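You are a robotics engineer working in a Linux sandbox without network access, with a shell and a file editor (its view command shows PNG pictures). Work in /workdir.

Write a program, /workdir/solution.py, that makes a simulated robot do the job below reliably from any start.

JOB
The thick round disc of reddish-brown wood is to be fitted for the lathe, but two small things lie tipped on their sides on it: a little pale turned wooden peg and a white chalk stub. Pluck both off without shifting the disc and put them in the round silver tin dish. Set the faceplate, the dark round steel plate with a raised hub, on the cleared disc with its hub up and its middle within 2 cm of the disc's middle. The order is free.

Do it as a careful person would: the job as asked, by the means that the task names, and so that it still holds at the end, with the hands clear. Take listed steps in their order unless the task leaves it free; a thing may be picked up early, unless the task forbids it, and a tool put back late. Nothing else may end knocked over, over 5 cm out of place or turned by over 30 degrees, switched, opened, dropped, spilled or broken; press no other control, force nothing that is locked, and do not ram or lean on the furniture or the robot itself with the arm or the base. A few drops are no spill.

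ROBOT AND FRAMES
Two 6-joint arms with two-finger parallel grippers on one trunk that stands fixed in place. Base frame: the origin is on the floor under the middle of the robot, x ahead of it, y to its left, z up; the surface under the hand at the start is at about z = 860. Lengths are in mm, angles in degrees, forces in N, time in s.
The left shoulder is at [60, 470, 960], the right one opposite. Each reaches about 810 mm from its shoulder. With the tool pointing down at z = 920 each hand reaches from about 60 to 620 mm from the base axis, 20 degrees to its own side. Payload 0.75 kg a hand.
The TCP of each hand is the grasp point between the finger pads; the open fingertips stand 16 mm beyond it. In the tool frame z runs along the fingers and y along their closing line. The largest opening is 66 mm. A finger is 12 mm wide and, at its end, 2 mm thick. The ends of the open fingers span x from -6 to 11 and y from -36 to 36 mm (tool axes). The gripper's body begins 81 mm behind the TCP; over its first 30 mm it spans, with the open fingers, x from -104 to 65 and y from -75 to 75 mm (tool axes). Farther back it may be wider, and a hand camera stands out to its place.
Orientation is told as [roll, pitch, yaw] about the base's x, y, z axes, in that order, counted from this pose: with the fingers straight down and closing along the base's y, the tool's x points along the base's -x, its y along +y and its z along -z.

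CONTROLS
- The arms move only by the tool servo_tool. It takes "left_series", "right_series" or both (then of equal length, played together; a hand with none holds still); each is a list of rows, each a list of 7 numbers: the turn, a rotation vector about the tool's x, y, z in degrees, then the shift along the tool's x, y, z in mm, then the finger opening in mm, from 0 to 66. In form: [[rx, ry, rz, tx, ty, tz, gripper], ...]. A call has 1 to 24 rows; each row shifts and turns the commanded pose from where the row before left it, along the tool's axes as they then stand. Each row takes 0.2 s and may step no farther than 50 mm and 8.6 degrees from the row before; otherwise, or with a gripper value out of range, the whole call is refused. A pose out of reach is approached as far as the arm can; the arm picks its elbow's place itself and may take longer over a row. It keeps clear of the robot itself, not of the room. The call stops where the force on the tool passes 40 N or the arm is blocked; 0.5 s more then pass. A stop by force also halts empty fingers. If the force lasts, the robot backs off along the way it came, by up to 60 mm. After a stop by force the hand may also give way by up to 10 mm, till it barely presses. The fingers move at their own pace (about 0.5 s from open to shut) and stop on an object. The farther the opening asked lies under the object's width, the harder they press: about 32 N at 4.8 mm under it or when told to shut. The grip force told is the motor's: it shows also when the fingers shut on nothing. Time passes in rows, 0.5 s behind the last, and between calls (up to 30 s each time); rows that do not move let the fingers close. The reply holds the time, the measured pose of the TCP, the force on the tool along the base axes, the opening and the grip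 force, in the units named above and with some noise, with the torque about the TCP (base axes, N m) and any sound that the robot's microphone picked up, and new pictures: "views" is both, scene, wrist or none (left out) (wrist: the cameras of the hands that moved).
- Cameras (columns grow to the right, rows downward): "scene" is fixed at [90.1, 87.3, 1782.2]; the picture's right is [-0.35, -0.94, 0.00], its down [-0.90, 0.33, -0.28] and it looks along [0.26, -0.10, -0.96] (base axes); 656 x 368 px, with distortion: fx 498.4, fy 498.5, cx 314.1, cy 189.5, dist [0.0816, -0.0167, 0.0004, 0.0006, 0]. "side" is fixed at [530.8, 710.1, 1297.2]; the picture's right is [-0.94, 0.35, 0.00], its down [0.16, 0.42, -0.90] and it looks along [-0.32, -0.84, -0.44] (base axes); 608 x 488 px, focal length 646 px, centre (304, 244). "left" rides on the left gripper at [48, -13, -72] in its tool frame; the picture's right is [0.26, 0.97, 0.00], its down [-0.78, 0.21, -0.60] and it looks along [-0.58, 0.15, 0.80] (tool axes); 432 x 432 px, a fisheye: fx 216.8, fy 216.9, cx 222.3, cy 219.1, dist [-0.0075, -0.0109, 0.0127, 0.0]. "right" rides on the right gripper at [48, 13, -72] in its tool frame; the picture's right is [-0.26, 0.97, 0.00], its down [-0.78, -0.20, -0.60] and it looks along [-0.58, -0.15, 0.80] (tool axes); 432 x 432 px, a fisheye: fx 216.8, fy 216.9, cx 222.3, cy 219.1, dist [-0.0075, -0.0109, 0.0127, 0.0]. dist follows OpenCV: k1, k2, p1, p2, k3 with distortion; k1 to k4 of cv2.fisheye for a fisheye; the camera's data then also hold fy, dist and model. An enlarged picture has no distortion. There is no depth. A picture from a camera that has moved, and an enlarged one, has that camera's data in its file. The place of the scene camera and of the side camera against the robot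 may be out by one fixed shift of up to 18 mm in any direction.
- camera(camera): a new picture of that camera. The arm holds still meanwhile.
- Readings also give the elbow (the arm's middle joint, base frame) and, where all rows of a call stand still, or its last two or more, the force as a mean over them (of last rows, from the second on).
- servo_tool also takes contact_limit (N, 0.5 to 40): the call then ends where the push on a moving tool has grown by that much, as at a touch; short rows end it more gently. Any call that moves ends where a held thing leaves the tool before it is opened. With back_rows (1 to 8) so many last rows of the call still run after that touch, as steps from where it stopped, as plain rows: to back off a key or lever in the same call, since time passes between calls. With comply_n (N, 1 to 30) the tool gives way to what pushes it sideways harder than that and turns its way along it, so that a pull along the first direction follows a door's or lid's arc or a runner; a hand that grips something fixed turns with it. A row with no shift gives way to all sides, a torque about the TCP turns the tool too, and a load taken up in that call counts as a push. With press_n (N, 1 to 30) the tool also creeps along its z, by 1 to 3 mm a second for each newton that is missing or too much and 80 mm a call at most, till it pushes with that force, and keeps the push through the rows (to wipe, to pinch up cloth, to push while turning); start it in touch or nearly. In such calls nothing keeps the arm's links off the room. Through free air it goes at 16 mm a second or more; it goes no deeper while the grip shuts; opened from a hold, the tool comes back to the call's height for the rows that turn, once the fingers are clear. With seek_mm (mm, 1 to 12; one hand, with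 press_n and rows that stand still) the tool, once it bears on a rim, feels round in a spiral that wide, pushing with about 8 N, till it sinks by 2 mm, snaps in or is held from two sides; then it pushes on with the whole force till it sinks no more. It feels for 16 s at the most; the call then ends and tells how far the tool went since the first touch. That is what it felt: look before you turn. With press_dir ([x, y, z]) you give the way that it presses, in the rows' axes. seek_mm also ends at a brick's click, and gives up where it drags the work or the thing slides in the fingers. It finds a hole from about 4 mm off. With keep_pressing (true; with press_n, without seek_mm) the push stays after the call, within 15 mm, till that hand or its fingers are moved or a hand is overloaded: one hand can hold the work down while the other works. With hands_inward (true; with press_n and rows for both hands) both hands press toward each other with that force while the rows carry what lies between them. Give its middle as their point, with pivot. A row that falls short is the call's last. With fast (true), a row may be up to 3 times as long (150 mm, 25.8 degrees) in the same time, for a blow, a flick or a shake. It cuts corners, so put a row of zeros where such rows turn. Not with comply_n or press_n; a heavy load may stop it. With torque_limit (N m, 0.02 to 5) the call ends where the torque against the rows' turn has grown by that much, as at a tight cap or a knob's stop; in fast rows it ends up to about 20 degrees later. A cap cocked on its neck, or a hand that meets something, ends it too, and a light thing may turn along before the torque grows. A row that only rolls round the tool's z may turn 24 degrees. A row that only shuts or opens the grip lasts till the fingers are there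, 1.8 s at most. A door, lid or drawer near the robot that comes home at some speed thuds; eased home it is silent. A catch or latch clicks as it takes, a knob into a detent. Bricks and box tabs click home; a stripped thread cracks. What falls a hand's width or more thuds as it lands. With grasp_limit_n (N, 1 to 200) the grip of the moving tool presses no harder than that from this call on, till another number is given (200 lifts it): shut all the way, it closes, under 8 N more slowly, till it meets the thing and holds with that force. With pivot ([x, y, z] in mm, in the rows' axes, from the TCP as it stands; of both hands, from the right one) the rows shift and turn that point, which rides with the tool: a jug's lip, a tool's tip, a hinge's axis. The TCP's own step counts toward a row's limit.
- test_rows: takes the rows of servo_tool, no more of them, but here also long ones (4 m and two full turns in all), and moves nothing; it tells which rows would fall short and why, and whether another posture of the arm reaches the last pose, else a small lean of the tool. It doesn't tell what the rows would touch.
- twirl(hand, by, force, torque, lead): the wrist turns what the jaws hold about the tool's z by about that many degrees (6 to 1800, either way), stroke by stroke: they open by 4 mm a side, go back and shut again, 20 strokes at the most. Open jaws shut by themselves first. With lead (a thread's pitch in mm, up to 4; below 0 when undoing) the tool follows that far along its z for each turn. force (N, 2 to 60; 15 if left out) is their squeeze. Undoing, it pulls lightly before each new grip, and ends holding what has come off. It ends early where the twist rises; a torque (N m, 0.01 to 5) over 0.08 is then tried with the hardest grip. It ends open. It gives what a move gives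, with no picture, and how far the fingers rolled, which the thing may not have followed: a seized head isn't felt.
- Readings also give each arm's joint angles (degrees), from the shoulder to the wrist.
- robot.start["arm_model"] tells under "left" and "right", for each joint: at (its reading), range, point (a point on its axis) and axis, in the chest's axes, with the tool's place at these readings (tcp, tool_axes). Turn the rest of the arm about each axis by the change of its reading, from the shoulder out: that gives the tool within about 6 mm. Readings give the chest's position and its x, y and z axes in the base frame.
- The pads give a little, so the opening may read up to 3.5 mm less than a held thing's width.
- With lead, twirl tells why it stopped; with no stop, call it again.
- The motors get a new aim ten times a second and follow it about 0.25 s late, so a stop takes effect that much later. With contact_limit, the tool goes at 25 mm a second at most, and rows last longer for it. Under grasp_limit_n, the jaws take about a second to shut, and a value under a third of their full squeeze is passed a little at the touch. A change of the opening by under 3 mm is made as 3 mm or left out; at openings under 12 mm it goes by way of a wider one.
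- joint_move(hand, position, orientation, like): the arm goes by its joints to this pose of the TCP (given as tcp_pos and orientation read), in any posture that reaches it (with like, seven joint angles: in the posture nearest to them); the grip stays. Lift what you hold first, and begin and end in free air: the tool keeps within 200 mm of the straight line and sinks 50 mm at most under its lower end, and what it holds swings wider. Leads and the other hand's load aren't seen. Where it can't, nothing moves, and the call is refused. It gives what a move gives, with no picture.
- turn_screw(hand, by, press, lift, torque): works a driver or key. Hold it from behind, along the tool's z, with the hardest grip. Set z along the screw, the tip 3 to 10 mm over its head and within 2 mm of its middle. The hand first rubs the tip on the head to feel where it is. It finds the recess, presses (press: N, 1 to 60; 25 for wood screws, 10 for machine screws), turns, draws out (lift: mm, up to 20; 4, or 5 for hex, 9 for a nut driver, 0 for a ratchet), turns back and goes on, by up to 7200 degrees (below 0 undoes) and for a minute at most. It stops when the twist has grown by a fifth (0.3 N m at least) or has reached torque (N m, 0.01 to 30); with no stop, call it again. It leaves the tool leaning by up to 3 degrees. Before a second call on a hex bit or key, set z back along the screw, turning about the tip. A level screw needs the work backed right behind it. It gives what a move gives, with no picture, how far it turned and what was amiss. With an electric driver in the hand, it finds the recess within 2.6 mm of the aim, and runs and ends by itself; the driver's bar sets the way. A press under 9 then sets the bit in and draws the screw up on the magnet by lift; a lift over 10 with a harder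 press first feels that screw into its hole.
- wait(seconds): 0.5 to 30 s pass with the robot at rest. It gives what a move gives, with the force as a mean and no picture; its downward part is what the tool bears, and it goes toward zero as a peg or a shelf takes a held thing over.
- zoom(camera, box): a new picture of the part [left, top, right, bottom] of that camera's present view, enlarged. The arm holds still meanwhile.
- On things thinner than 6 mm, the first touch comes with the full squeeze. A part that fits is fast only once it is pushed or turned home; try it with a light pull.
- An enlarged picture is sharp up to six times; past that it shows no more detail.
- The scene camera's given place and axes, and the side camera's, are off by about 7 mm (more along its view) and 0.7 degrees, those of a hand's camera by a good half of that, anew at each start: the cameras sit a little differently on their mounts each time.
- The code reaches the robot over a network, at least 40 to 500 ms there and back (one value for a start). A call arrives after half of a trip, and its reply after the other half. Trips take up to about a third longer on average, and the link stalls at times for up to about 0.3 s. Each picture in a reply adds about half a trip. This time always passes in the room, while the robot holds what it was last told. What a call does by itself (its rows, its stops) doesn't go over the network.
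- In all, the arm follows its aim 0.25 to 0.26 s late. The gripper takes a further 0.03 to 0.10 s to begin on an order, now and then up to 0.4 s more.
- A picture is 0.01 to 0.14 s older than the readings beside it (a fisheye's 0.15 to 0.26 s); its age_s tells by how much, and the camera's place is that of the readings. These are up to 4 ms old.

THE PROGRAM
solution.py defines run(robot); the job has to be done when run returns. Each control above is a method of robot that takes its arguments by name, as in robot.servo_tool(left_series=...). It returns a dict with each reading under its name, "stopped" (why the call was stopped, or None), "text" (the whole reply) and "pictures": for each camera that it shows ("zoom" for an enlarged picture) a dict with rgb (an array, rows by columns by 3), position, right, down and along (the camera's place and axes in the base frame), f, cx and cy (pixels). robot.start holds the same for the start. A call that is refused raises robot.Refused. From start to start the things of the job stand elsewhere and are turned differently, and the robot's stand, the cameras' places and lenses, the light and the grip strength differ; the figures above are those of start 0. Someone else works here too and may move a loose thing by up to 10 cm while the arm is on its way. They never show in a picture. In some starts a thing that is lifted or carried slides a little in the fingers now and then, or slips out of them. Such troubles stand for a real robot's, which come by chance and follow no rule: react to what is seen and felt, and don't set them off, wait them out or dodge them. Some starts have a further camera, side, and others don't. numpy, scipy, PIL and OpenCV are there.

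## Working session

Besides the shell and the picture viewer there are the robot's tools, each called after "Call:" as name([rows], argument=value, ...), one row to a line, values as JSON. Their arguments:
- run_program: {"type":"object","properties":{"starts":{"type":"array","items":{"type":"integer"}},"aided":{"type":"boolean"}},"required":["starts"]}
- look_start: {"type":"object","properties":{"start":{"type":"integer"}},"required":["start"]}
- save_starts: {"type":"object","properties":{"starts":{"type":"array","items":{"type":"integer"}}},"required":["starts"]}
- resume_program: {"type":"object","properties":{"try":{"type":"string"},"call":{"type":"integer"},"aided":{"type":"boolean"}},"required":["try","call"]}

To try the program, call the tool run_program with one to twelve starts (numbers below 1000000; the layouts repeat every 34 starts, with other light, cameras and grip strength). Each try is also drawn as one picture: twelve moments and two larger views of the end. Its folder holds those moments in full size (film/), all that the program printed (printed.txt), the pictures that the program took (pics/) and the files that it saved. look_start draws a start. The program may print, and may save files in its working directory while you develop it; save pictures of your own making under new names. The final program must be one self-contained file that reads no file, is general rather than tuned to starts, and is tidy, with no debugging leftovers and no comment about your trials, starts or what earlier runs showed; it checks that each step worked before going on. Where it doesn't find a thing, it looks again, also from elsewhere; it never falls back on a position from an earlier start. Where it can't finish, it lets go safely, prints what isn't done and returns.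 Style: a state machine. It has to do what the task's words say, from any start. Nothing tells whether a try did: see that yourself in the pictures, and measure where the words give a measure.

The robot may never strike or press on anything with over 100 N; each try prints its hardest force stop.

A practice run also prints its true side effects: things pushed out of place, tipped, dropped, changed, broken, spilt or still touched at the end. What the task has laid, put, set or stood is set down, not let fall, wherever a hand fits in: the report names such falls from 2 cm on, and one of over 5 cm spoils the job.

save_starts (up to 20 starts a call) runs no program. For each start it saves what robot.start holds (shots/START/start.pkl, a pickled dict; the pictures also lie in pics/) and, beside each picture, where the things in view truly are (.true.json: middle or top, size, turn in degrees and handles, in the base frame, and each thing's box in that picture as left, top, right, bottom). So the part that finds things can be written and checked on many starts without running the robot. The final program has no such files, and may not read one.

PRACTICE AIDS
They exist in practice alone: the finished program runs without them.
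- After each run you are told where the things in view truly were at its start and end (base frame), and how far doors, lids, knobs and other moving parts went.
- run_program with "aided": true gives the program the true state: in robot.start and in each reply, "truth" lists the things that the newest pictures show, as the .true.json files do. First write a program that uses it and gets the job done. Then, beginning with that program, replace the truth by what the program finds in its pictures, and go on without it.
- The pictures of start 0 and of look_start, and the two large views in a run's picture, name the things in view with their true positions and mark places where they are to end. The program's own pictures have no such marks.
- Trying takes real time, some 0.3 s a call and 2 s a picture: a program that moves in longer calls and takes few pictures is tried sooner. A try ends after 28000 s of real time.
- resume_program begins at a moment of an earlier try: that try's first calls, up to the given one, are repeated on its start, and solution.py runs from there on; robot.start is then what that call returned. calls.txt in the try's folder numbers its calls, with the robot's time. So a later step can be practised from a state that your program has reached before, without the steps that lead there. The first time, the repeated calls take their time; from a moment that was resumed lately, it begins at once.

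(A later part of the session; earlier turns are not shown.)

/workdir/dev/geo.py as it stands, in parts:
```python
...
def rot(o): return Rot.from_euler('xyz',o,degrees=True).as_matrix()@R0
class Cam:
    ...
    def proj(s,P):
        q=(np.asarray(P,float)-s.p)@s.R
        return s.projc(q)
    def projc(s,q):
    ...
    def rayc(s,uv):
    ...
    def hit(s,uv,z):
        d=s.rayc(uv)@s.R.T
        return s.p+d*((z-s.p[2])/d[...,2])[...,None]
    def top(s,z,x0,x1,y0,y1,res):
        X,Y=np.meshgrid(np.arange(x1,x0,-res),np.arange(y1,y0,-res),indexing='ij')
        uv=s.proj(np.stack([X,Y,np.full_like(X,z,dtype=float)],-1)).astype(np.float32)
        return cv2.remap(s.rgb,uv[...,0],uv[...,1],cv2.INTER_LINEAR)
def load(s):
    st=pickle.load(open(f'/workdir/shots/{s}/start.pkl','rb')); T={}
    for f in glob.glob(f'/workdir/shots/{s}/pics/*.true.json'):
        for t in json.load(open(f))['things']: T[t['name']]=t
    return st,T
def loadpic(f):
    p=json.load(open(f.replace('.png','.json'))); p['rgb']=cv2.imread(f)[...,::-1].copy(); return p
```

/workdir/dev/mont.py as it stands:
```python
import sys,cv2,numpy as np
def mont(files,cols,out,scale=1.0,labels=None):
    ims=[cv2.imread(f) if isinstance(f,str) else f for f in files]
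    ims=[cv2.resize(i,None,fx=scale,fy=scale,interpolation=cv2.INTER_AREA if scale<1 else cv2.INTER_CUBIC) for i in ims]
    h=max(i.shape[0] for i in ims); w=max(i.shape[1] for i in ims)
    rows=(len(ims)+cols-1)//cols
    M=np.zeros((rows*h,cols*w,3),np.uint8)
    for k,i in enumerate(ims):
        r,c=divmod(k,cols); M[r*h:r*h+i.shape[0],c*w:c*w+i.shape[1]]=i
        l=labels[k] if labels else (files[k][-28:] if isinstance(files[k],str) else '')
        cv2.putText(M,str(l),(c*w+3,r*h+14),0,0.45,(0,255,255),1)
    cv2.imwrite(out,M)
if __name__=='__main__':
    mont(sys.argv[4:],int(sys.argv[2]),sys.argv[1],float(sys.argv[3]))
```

View /workdir/dev/m.png

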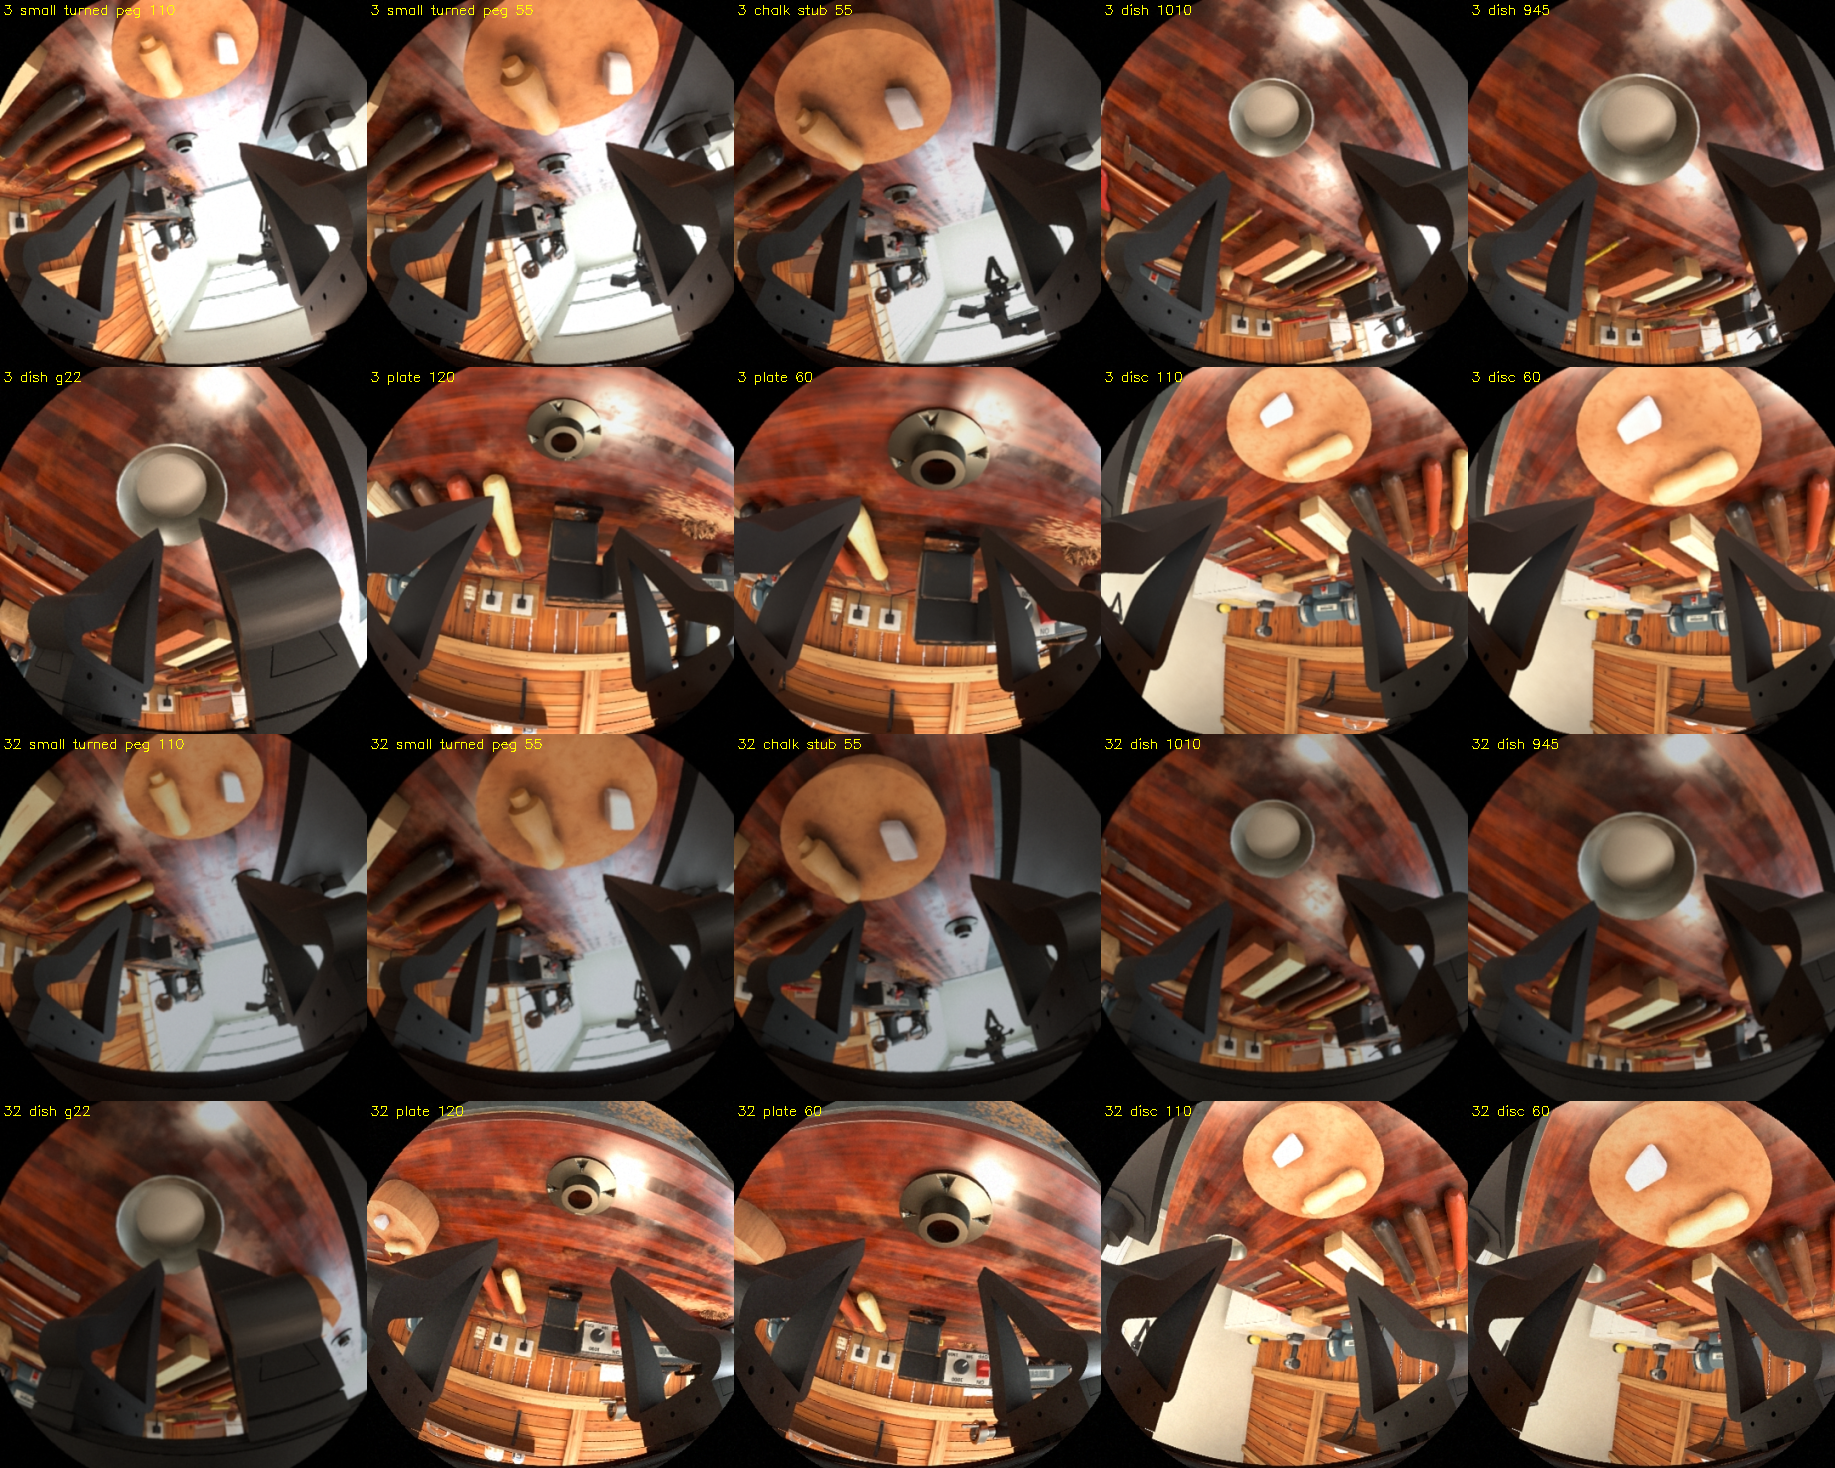

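```bash
cd /workdir/dev; python3 - <<'E'
from geo import *
from mont import mont
from scipy.optimize import least_squares
d='../runs/004_start0/pics/'
def circfit(c,pts,z):
    P=c.hit(np.array(pts,float),z)[:,:2]
    r=least_squares(lambda x:np.hypot(*(P-x[:2]).T)-x[2],[*P.mean(0),30]); return r.x
c=Cam(loadpic(d+'002_zoom.png'))
o=np.array([656,0])
for name,pts,zs in [('flange top',[(739,320),(760,245),(1179,270),(1150,205),(1060,155),(940,463),(800,430),(1100,405)],(868,867,866)),
  ('flange bot',[(760,420),(830,478),(1100,432),(1000,482),(1160,365)],(860,)),
  ('hub top',[(845,222),(1059,195),(965,135),(935,283),(880,160),(1030,250)],(888,)),
  ('bore',[(880,215),(1021,198),(960,159),(940,256)],(888,)),
  ('hub bot',[(843,305),(950,372),(1074,285),(1030,350),(880,355)],(868,867,866))]:
    for z in zs: print(name,z,circfit(c,np.array(pts)-o,z))
c=Cam(loadpic(d+'004_zoom.png')); o=np.array([0,488])
print('disc',circfit(c,np.array([(200,525),(353,670),(52,650),(230,805),(320,575),(300,775),(90,567)])-o,910))
print('rim',circfit(c,np.array([(418,660),(596,662),(510,579),(510,745),(570,722),(445,720)])-o,896))
for z in (862,863,865): print('floor',z,circfit(c,np.array([(432,680),(558,682),(495,622),(540,638),(450,638)])-o,z))
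t=c.top(922,310,440,-110,10,0.25); t2=c.top(928,310,440,-110,10,0.25)
for im in (t,t2):
    for k in range(0,520,40): im[k,::4]=0; im[::4,min(k,479)]=0
c=Cam(loadpic(d+'001_zoom.png'))
print('rim',circfit(c,[(258,100),(479,92),(375,51),(360,139),(300,63),(440,124)],896))
print('disc',circfit(c,[(122,250),(552,215),(330,142),(320,336),(200,320),(480,295)],910),circfit(c,[(160,420),(320,467),(500,420),(550,365)],860))
a=cv2.imread(d+'003_zoom.png'); b=cv2.imread(d+'018_zoom.png')[130:330,130:380]
g=lambda x:(255*(x/255.)**.5).astype(np.uint8)
mont([t[...,::-1].copy(),t2[...,::-1].copy(),cv2.resize(g(b),None,fx=2.4,fy=2.4)],3,'m.png')
E
```

```text
flange top 868 [467.17 259.27  39.89]
flange top 867 [467.02 258.22  39.98]
flange top 866 [466.88 257.17  40.07]
flange bot 860 [467.9  258.81  39.26]
hub top 888 [466.68 258.63  19.07]
bore 888 [466.87 258.6   12.5 ]
hub bot 868 [466.38 257.82  21.  ]
hub bot 867 [466.23 256.77  21.05]
hub bot 866 [466.08 255.71  21.1 ]
disc [393.85 -58.8   75.63]
rim [ 345.88 -206.16   45.1 ]
floor 862 [ 347.74 -207.91   33.17]
floor 863 [ 347.46 -207.59   33.13]
floor 865 [ 346.9  -206.95   33.06]
rim [ 334.68 -187.07   44.7 ]
disc [380.31 -43.45  74.27] [380.54 -41.65  73.37]
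```

View /workdir/dev/m.png

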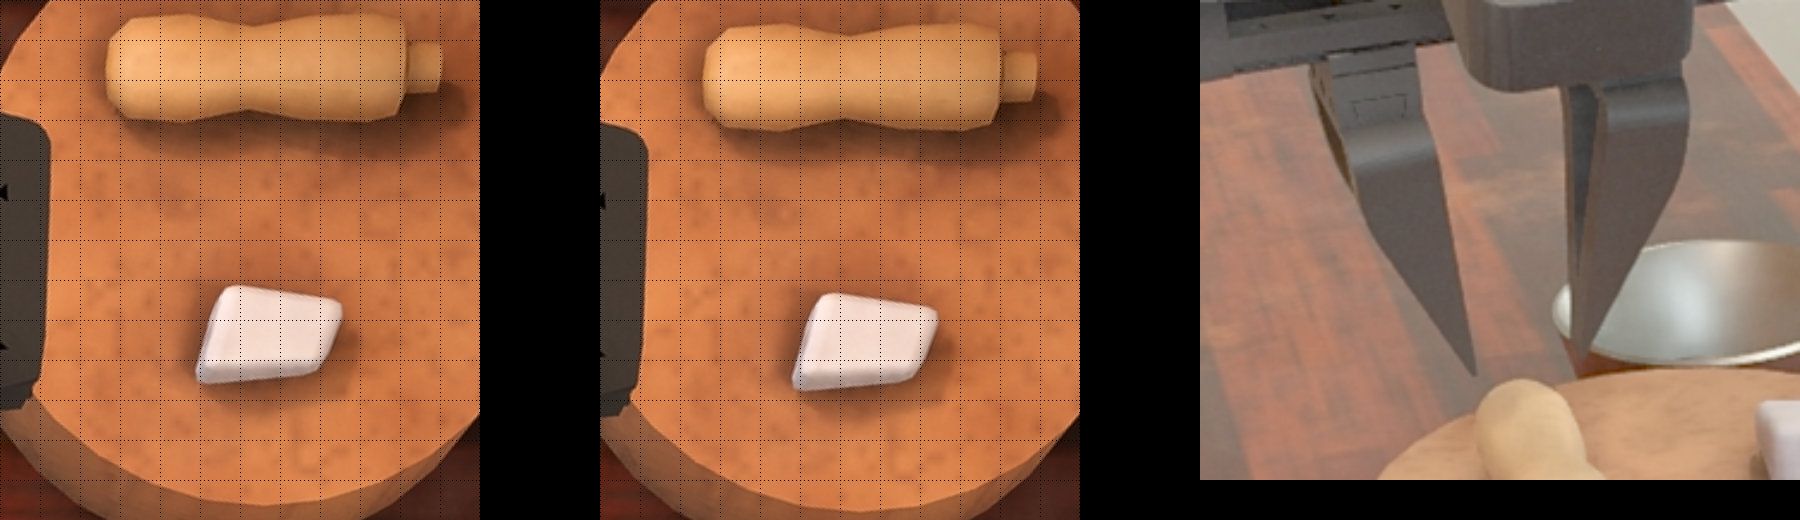

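```bash
cd /workdir
cd dev; python3 - <<'E'
from geo import *
from mont import mont
ims=[]
for h in ('left','right'):
    A=np.array([load(s)[0]['pictures'][h]['rgb'] for s in range(40)]).astype(float)
    m=np.median(A,0); m=(255*(m/255)**.55).astype(np.uint8)[120:400,20:420,::-1]
    ims.append(m)
for h,s in (('left',5),('right',9)):
    m=load(s)[0]['pictures'][h]['rgb']; ims.append((255*(m/255)**.55).astype(np.uint8)[120:400,20:420,::-1])
mont(ims,2,'m.png',2)
st=load(0)[0]
for h in ('left','right'):
    c=Cam(st['pictures'][h]); R=rot(st[h+'_orientation']); p=np.array(st[h+'_tcp_pos'])
    print(h,R.T@(c.p-p),(R.T@c.R).T)
    for y in (-33,33):
        print(y,[c.proj(p+R@[x,y,16]) for x in (-6,0,6,11)])
E
```

```text
left [ 48.89 -11.94 -73.47] [[ 0.26  0.97 -0.  ]
 [-0.78  0.2  -0.6 ]
 [-0.58  0.15  0.8 ]]
-33 [array([151.24, 187.92]), array([152.33, 177.05]), array([153.62, 165.58]), array([154.86, 155.6 ])]
33 [array([278.79, 216.1 ]), array([283.34, 206.84]), array([288.04, 197.09]), array([292.05, 188.61])]
right [ 48.17  12.9  -71.44] [[-0.26  0.97  0.  ]
 [-0.78 -0.21 -0.6 ]
 [-0.58 -0.15  0.8 ]]
-33 [array([163.24, 217.98]), array([158.53, 208.63]), array([153.68, 198.77]), array([149.53, 190.19])]
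33 [array([292.91, 189.24]), array([291.76, 178.16]), array([290.42, 166.47]), array([289.12, 156.27])]
```

View /workdir/dev/m.png

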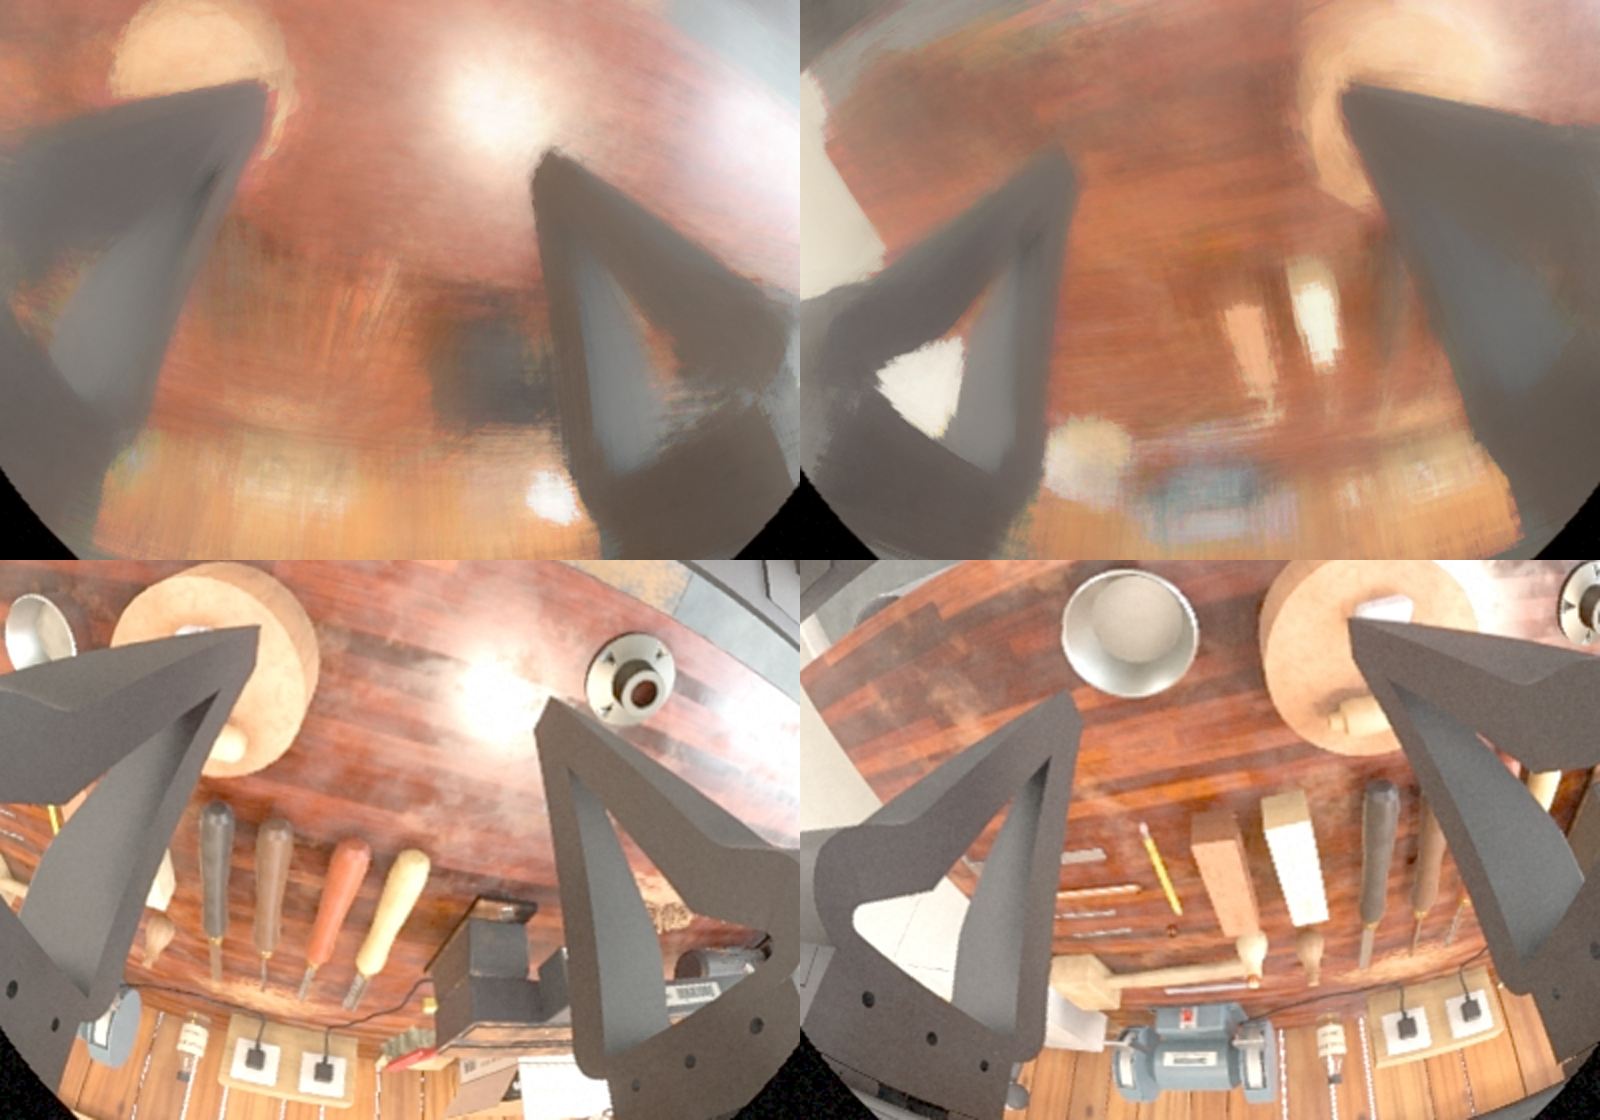

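```bash
cd /workdir/dev; cat > fing.py <<'E'
from geo import *
from mont import mont
from scipy.optimize import least_squares
from scipy.ndimage import map_coordinates
S=[(s,h) for s in range(40) for h in ('left','right')]
D=[]
for s,h in S:
    st=load(s)[0]; c=Cam(st['pictures'][h]); R=rot(st[h+'_orientation']); p=np.array(st[h+'_tcp_pos'])
    c.p=R.T@(c.p-p); c.R=R.T@c.R; im=c.rgb.astype(np.float32)
    c.F=cv2.GaussianBlur(np.log(im[...,0]+15+np.maximum(im[...,0]-im[...,2],0)),(0,0),.7); c.w=st[h+'_gripper_width']; D.append(c)
print(np.array([c.p for c in D[::2]]).std(0),np.array([c.p for c in D[::2]]).mean(0),np.array([c.p for c in D[1::2]]).mean(0))
def pts(m,w):
    a,b,sb,sa,sy,y0=m; P=[];T=[];sg=[]
    for s in (-1,1):
        A=np.array([a,s*(w/2+y0),16]);B=np.array([b,s*w/2,16]);B2=B+[-sb*45,0,-45];A2=A+[sa*30,s*sy*30,-30]
        for p,q,n in ((B2,B,20),(B,np.array([a,s*w/2,16]),5),(A,A2,18)):
            t=np.linspace(.06,.94,n) if n>5 else np.linspace(.25,.75,n)
            P.append(p+t[:,None]*(q-p)); T.append(np.tile((q-p)/np.linalg.norm(q-p),(n,1))*s)
    return np.vstack(P),np.vstack(T)
def proj(c,x,P): return c.projc((P-c.p-x[:3])@Rot.from_rotvec(np.radians(x[3:])).as_matrix()@c.R)
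def meas(c,x,m,W):
    P,T=pts(m,c.w); u=proj(c,x,P); t=proj(c,x,P+T*.1)-u; t/=np.linalg.norm(t,axis=1)[:,None]; n=np.c_[t[:,1],-t[:,0]]
    k=np.arange(-W,W+.1,.25); U=u[:,None]+k[None,:,None]*n[:,None]
    f=map_coordinates(c.F,[U[...,1],U[...,0]],order=1); return u,n,k,f
m=np.array([8.5,-1.,.35,.42,.36,0.]); X=np.zeros((len(D),6))
u,n,k,f=meas(D[0],X[0],m,12); sign=np.sign((f[:,-1]-f[:,0]).mean()); print(sign)
for it,W in enumerate((14,8,5,3,3,3)):
    O=[]
    for i,c in enumerate(D):
        u,n,k,f=meas(c,X[i],m,W); e=np.exp(f); g=sign*(np.sqrt(e[:,4:])-np.sqrt(e[:,:-4]))/e[:,2:-2]**.25; j=g.argmax(1); o=u+k[j+2,None]*n; O.append((o,n))
        X[i]=least_squares(lambda x:np.r_[((proj(c,x,pts(m,c.w)[0])-o)*n).sum(1)/.5,x[:3]/3,x[3:]/.3],X[i],loss='cauchy' if it else 'soft_l1').x
    if it:
        def res(z):
            return np.concatenate([((proj(c,X[i]+np.r_[z[6:9] if i%2 else z[9:12],0,0,0],pts(z[:6],c.w)[0])-O[i][0])*O[i][1]).sum(1)/.5 for i,c in enumerate(D)]+[(X[1::2,:3].mean(0)+z[6:9])*200,(X[::2,:3].mean(0)+z[9:])*200])
        r=least_squares(res,np.r_[m,np.zeros(6)],loss='soft_l1'); m=r.x[:6]; X[1::2,:3]+=r.x[6:9]; X[::2,:3]+=r.x[9:]
        print(m.round(3).tolist(),np.median(abs(r.fun))*.5,X.mean(0),X.std(0))
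print(X[:8]); print(np.sort(np.linalg.norm(X[:,:3],axis=1)))
ims=[]
for i in (0,1,10,19,30,41):
    im=cv2.resize(D[i].rgb[...,::-1],None,fx=2,fy=2)
    for p in proj(D[i],X[i],pts(m,66)[0]): cv2.circle(im,tuple((p*2+.5).astype(int).tolist()),1,(0,255,0),-1)
    ims.append(im[240:660,100:760])
mont(ims,3,'m.png')
E
python3 fing.py
```

```text
[0.66 0.74 0.18] [ 48.45 -12.67 -73.23] [ 48.3   12.79 -71.44]
1.0
[4.351, -1.38, 0.271, 0.378, 0.474, -3.268] 1.3754808608883575 [-0.    1.71  4.09  0.48 -3.65  0.7 ] [7.82 8.48 9.64 5.13 7.47 3.16]
[2.905, -4.507, 0.211, 0.37, 0.474, -3.877] 0.650398429503309 [-0.    1.41  3.52  0.32 -4.62  0.58] [5.85 6.91 8.61 3.8  6.13 2.74]
[1.968, -6.378, 0.168, 0.371, 0.442, -3.733] 0.5133610809500865 [-0.    1.73  3.77  0.46 -5.28  0.67] [4.37 6.31 7.58 3.17 4.78 2.57]
[1.436, -8.083, 0.126, 0.359, 0.445, -4.062] 0.45517125932633407 [ 0.    1.35  4.13  0.29 -5.8   0.53] [3.45 5.63 6.71 2.6  3.62 2.24]
[1.01, -9.301, 0.097, 0.353, 0.415, -3.841] 0.3593595826674755 [-0.    0.83  4.49  0.06 -6.18  0.34] [2.96 4.86 5.97 2.01 2.21 1.9 ]
[[ 1.73 -6.46  7.44 -0.03 -7.55 -0.78]
 [-3.76  3.06  8.15  1.77 -8.12  1.61]
 [ 2.59 17.08 -7.68  3.64 -0.33  9.58]
 [-0.73 -1.67  0.69 -1.18 -3.49  0.1 ]
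 [-0.39 -2.25  2.31  0.51 -6.08  0.21]
 [ 5.16  1.05 -3.99 -0.92 -5.54  0.25]
 [-6.88  3.59  7.48  1.42 -3.66  0.76]
 [-0.86  2.38  2.52 -1.29 -3.59  0.05]]
[ 1.9   1.95  2.11  2.41  2.41  2.5   2.66  2.77  3.14  3.2   3.24  3.57  3.99  4.11  4.42  4.66  4.68  4.73  4.77  4.85  4.91  4.97  5.    5.14  5.22  5.35  5.36  5.41  5.58  5.92  5.93  6.    6.02
  6.17  6.41  6.6   6.7   6.71  6.84  7.07  7.33  7.75  7.77  7.81  8.05  8.12  8.33  8.36  8.46  8.58  8.59  8.74  9.01  9.06  9.06  9.26  9.31  9.48  9.53  9.62  9.63 10.   10.53 10.64 10.78 11.64
 11.88 11.96 12.04 12.04 12.36 12.75 13.99 14.87 14.9  17.87 18.6  18.9  26.78 27.02]
```

View /workdir/dev/m.png

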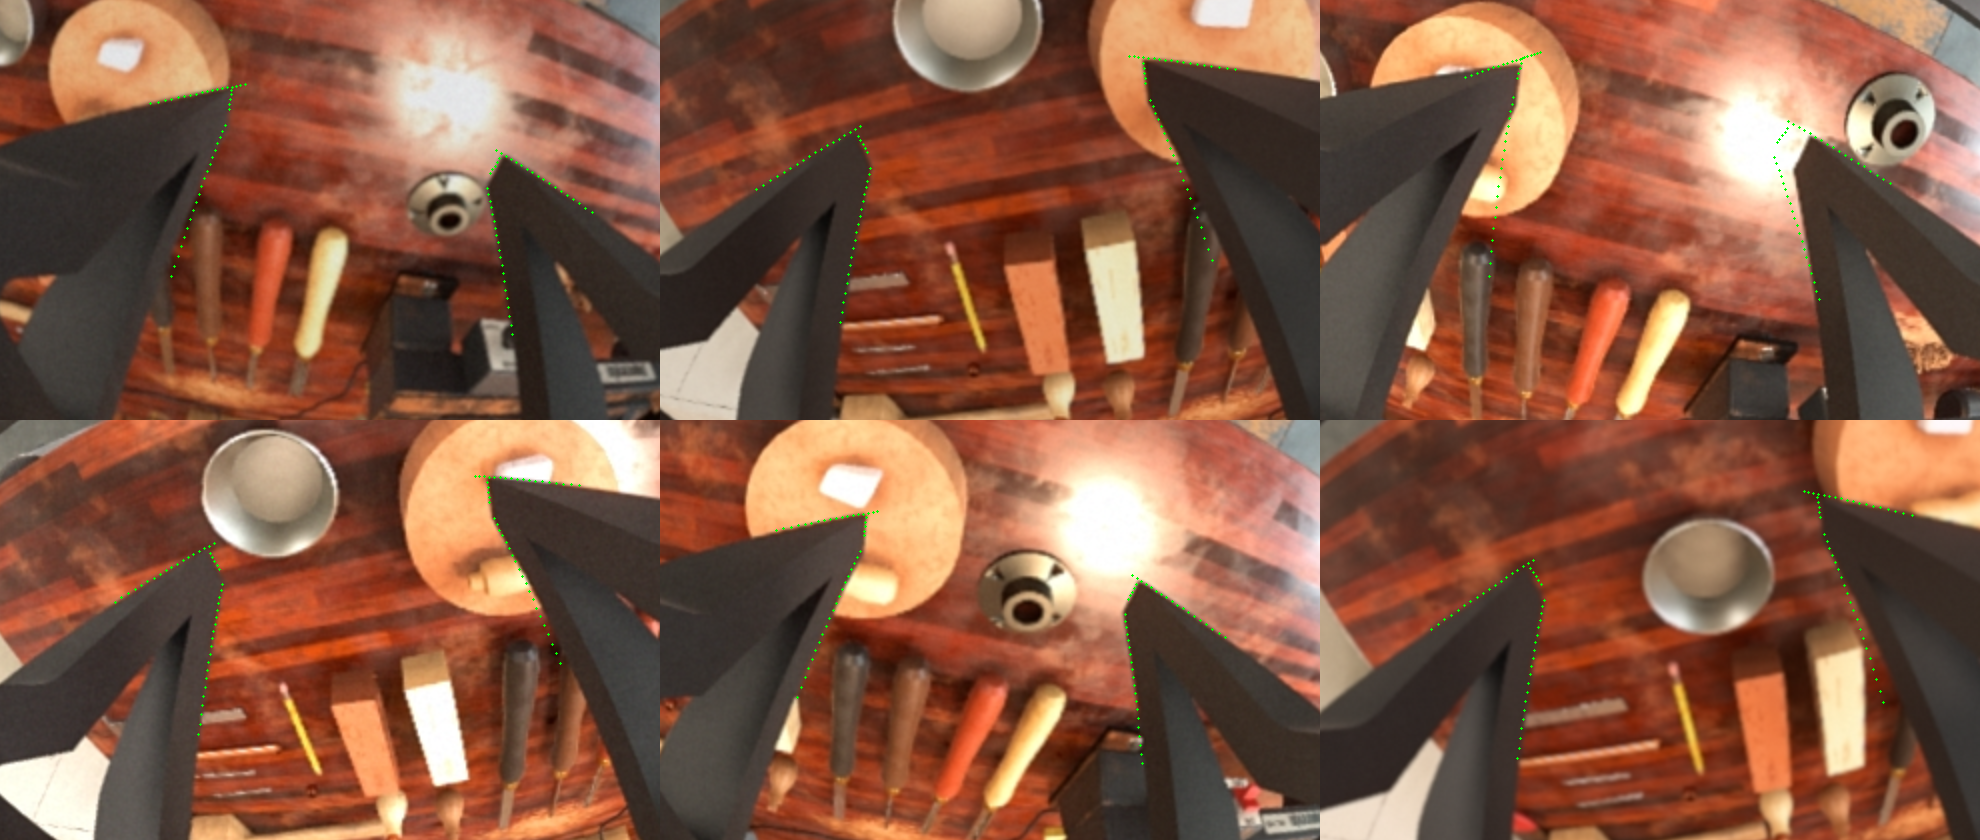

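```bash
cd /workdir/dev; cat > fing.py <<'E'
from geo import *
from mont import mont
from scipy.optimize import least_squares
from scipy.ndimage import map_coordinates
S=[(s,h) for s in range(40) for h in ('left','right')]
D=[]
for s,h in S:
    st=load(s)[0]; c=Cam(st['pictures'][h]); R=rot(st[h+'_orientation']); p=np.array(st[h+'_tcp_pos'])
    c.p=R.T@(c.p-p); c.R=R.T@c.R; im=c.rgb.astype(np.float32)
    c.F=cv2.GaussianBlur(im[...,0]+10+np.maximum(im[...,0]-im[...,2],0),(0,0),.7); c.w=st[h+'_gripper_width']; D.append(c)
for s in (3,6):
    L=pickle.load(open(glob.glob(f'../runs/007_start{s}/**/log.pkl',recursive=True)[0],'rb'))
    print([ (p['pose'][1].T@(p['pic']['position']-p['pose'][0])).round(1).tolist() for p in L['pics'] if p['tag']!='scene'])
c=D[0]
for uv,y in (((154,160),-33),((152,180),-33),((100,300),-33),((296,193),33),((286,207),33),((305,330),33)):
    d=c.R@c.rayc(np.array(uv,float)); print(uv,c.p+d*(y-c.p[1])/d[1])
def pts(m,w):
    a,b,sb,sa,sy,z0=m; P=[];T=[]
    for s in (-1,1):
        A=np.array([a,s*w/2,z0]);B=np.array([b,s*w/2,z0]);B2=B+[-sb*50,0,-50];A2=A+[sa*35,s*sy*35,-35]
        for p,q,n in ((B2,B,20),(B,A,5),(A,A2,18)):
            t=np.linspace(.06,.94,n) if n>5 else np.linspace(.25,.75,n)
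            P.append(p+t[:,None]*(q-p)); T.append(np.tile((q-p)/np.linalg.norm(q-p),(n,1))*s)
    return np.vstack(P),np.vstack(T)
def proj(c,x,P): return c.projc((P-c.p-x[:3])@Rot.from_rotvec(np.radians(x[3:])).as_matrix()@c.R)
def meas(c,x,m,W):
    P,T=pts(m,c.w); u=proj(c,x,P); t=proj(c,x,P+T*.1)-u; t/=np.linalg.norm(t,axis=1)[:,None]; n=np.c_[t[:,1],-t[:,0]]
    k=np.arange(-W,W+.1,.25); U=u[:,None]+k[None,:,None]*n[:,None]
    f=map_coordinates(c.F,[U[...,1],U[...,0]],order=1); return u,n,k,f
m=np.array([9.,-1.,.4,.42,.36,16.]); X=np.zeros((len(D),6))
def rob(r): return np.sign(r)*np.sqrt(np.log1p(r*r))
G=np.stack(np.meshgrid(*[np.arange(-8,8.1,1.)]*3),-1).reshape(-1,3)
for it,W in enumerate((6,6,5,4,3,3,3,3)):
    O=[]
    for i,c in enumerate(D):
        if it in (0,2,4):
            u,n,k,f=meas(c,np.zeros(6),m,1); U=c.projc((pts(m,c.w)[0][None]-c.p-G[:,None])@c.R)
            sm=lambda U:map_coordinates(c.F,[U[...,1],U[...,0]],order=1)
            sc=np.clip(np.log(sm(U+2*n)/sm(U-2*n)),-.3,.6).mean(1); X[i]=np.r_[G[sc.argmax()],0,0,0]
        u,n,k,f=meas(c,X[i],m,W); g=f[:,6:]-f[:,:-6]; j=g.argmax(1); o=u+k[j+3,None]*n; O.append((o,n))
        X[i]=least_squares(lambda x:np.r_[rob(((proj(c,x,pts(m,c.w)[0])-o)*n).sum(1)/.6),x[:3]/3,x[3:]/.2],X[i]).x
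    def res(z):
        return np.concatenate([rob(((proj(c,X[i]+np.r_[z[6+3*i:9+3*i],0,0,0],pts(z[:6],c.w)[0])-O[i][0])*O[i][1]).sum(1)/.6) for i,c in enumerate(D)]+[(X[:,:3].ravel()+z[6:])/2.5])
    sp=np.zeros((86*80+240,246),bool); sp[:86*80,:6]=1
    for i in range(80): sp[86*i:86*i+86,6+3*i:9+3*i]=1
    sp[86*80:,6:]=np.eye(240)
    r=least_squares(res,np.r_[m,np.zeros(240)],jac_sparsity=sp,max_nfev=15,x_scale=np.r_[1,1,.02,.02,.02,1,np.ones(240)]); m=r.x[:6]; X[:,:3]+=r.x[6:].reshape(-1,3)
    print(m.round(3).tolist(),np.median(abs(r.fun))*.6,X[::2].mean(0),X[1::2].mean(0),X.std(0))
print(np.sort(np.linalg.norm(X[:,:3],axis=1))[::4])
pickle.dump((S,X),open('mounts.pkl','wb'))
ims=[]
for i in (0,1,10,19,30,41):
    im=cv2.resize(D[i].rgb[...,::-1],None,fx=2,fy=2)
    for p in proj(D[i],X[i],pts(m,66)[0]): cv2.circle(im,tuple((p*2+.5).round().astype(int).tolist()),1,(0,255,0),-1)
    ims.append(im[260:620,140:740])
mont(ims,3,'m.png')
E
time python3 fing.py
```

```text
[[48.9, 13.0, -71.2], [48.8, 13.2, -71.4], [48.4, 13.4, -72.0], [47.9, 13.0, -71.1], [48.2, 13.0, -71.4], [48.3, 12.6, -71.6], [47.2, -12.2, -73.2], [47.5, -11.8, -73.1], [48.2, -11.4, -73.8], [47.4, -11.7, -73.7]]
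[[48.7, 13.1, -71.6], [48.4, 12.9, -71.8], [48.6, 12.8, -71.1], [48.1, 12.6, -71.4], [48.1, 12.9, -71.5], [48.4, 13.2, -71.2], [47.4, -11.9, -73.3], [47.4, -12.0, -73.0], [48.4, -11.5, -73.5], [48.4, -11.8, -73.4]]
(154, 160) [  9.06 -33.    15.41]
(152, 180) [ -1.57 -33.    15.95]
(100, 300) [ -7.62 -33.   -45.74]
(296, 193) [11.84 33.   10.34]
(286, 207) [ 1.77 33.   13.27]
(305, 330) [-10.12  33.   -45.04]
[9.988, -2.507, 0.205, 0.397, -0.092, 15.332] 0.8472827427601548 [-0.09  0.98 -1.06  0.01 -0.03  0.05] [ 0.1   0.04  1.05  0.04  0.01 -0.04] [3.72 2.92 5.8  0.12 0.09 0.19]
[9.492, -1.133, 0.202, 0.344, 0.008, 19.116] 0.47979734717380906 [-0.18  1.01 -0.98  0.14 -0.1  -0.07] [ 0.17 -0.56  0.95 -0.17 -0.09  0.13] [3.55 2.89 6.56 0.23 0.16 0.26]
[9.384, -0.587, 0.197, 0.296, 0.13, 16.014] 0.2746188115538754 [-0.    0.97  0.79  0.33  0.06 -0.27] [ 0.   -0.51 -0.78 -0.36  0.03  0.33] [2.92 2.56 3.83 0.37 0.19 0.33]
[9.319, -0.717, 0.193, 0.276, 0.189, 16.13] 0.24872929075548833 [-0.01  1.06  0.85  0.41  0.05 -0.22] [ 0.03 -0.6  -0.85 -0.51  0.01  0.33] [2.93 2.58 3.98 0.49 0.19 0.33]
[9.37, -0.717, 0.192, 0.267, 0.218, 15.864] 0.23430164222862285 [-0.05  1.16  0.89  0.43  0.04 -0.16] [ 0.04 -0.81 -0.89 -0.52 -0.01  0.24] [2.96 2.61 4.1  0.5  0.18 0.26]
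[9.301, -0.761, 0.193, 0.259, 0.243, 16.006] 0.23990930322457604 [-0.05  1.16  0.94  0.43  0.03 -0.12] [ 0.06 -0.77 -0.94 -0.53 -0.01  0.21] [2.98 2.62 4.09 0.51 0.18 0.24]
[9.296, -0.78, 0.193, 0.255, 0.26, 15.975] 0.23961080858010408 [-0.04  1.18  0.94  0.41  0.02 -0.09] [ 0.05 -0.79 -0.92 -0.51 -0.01  0.17] [3.   2.62 4.07 0.49 0.17 0.21]
[9.287, -0.784, 0.194, 0.251, 0.273, 15.97] 0.2385118493116279 [-0.04  1.17  0.95  0.39  0.02 -0.07] [ 0.06 -0.77 -0.94 -0.49 -0.02  0.16] [3.01 2.61 4.06 0.47 0.16 0.21]
[1.24 2.43 2.57 2.96 3.38 4.01 4.13 4.56 4.73 4.92 5.2  5.52 5.72 6.04 6.32 6.64 7.27 7.71 8.24 9.27]
real	0m37.683s
user	0m37.594s
sys	0m0.212s
```

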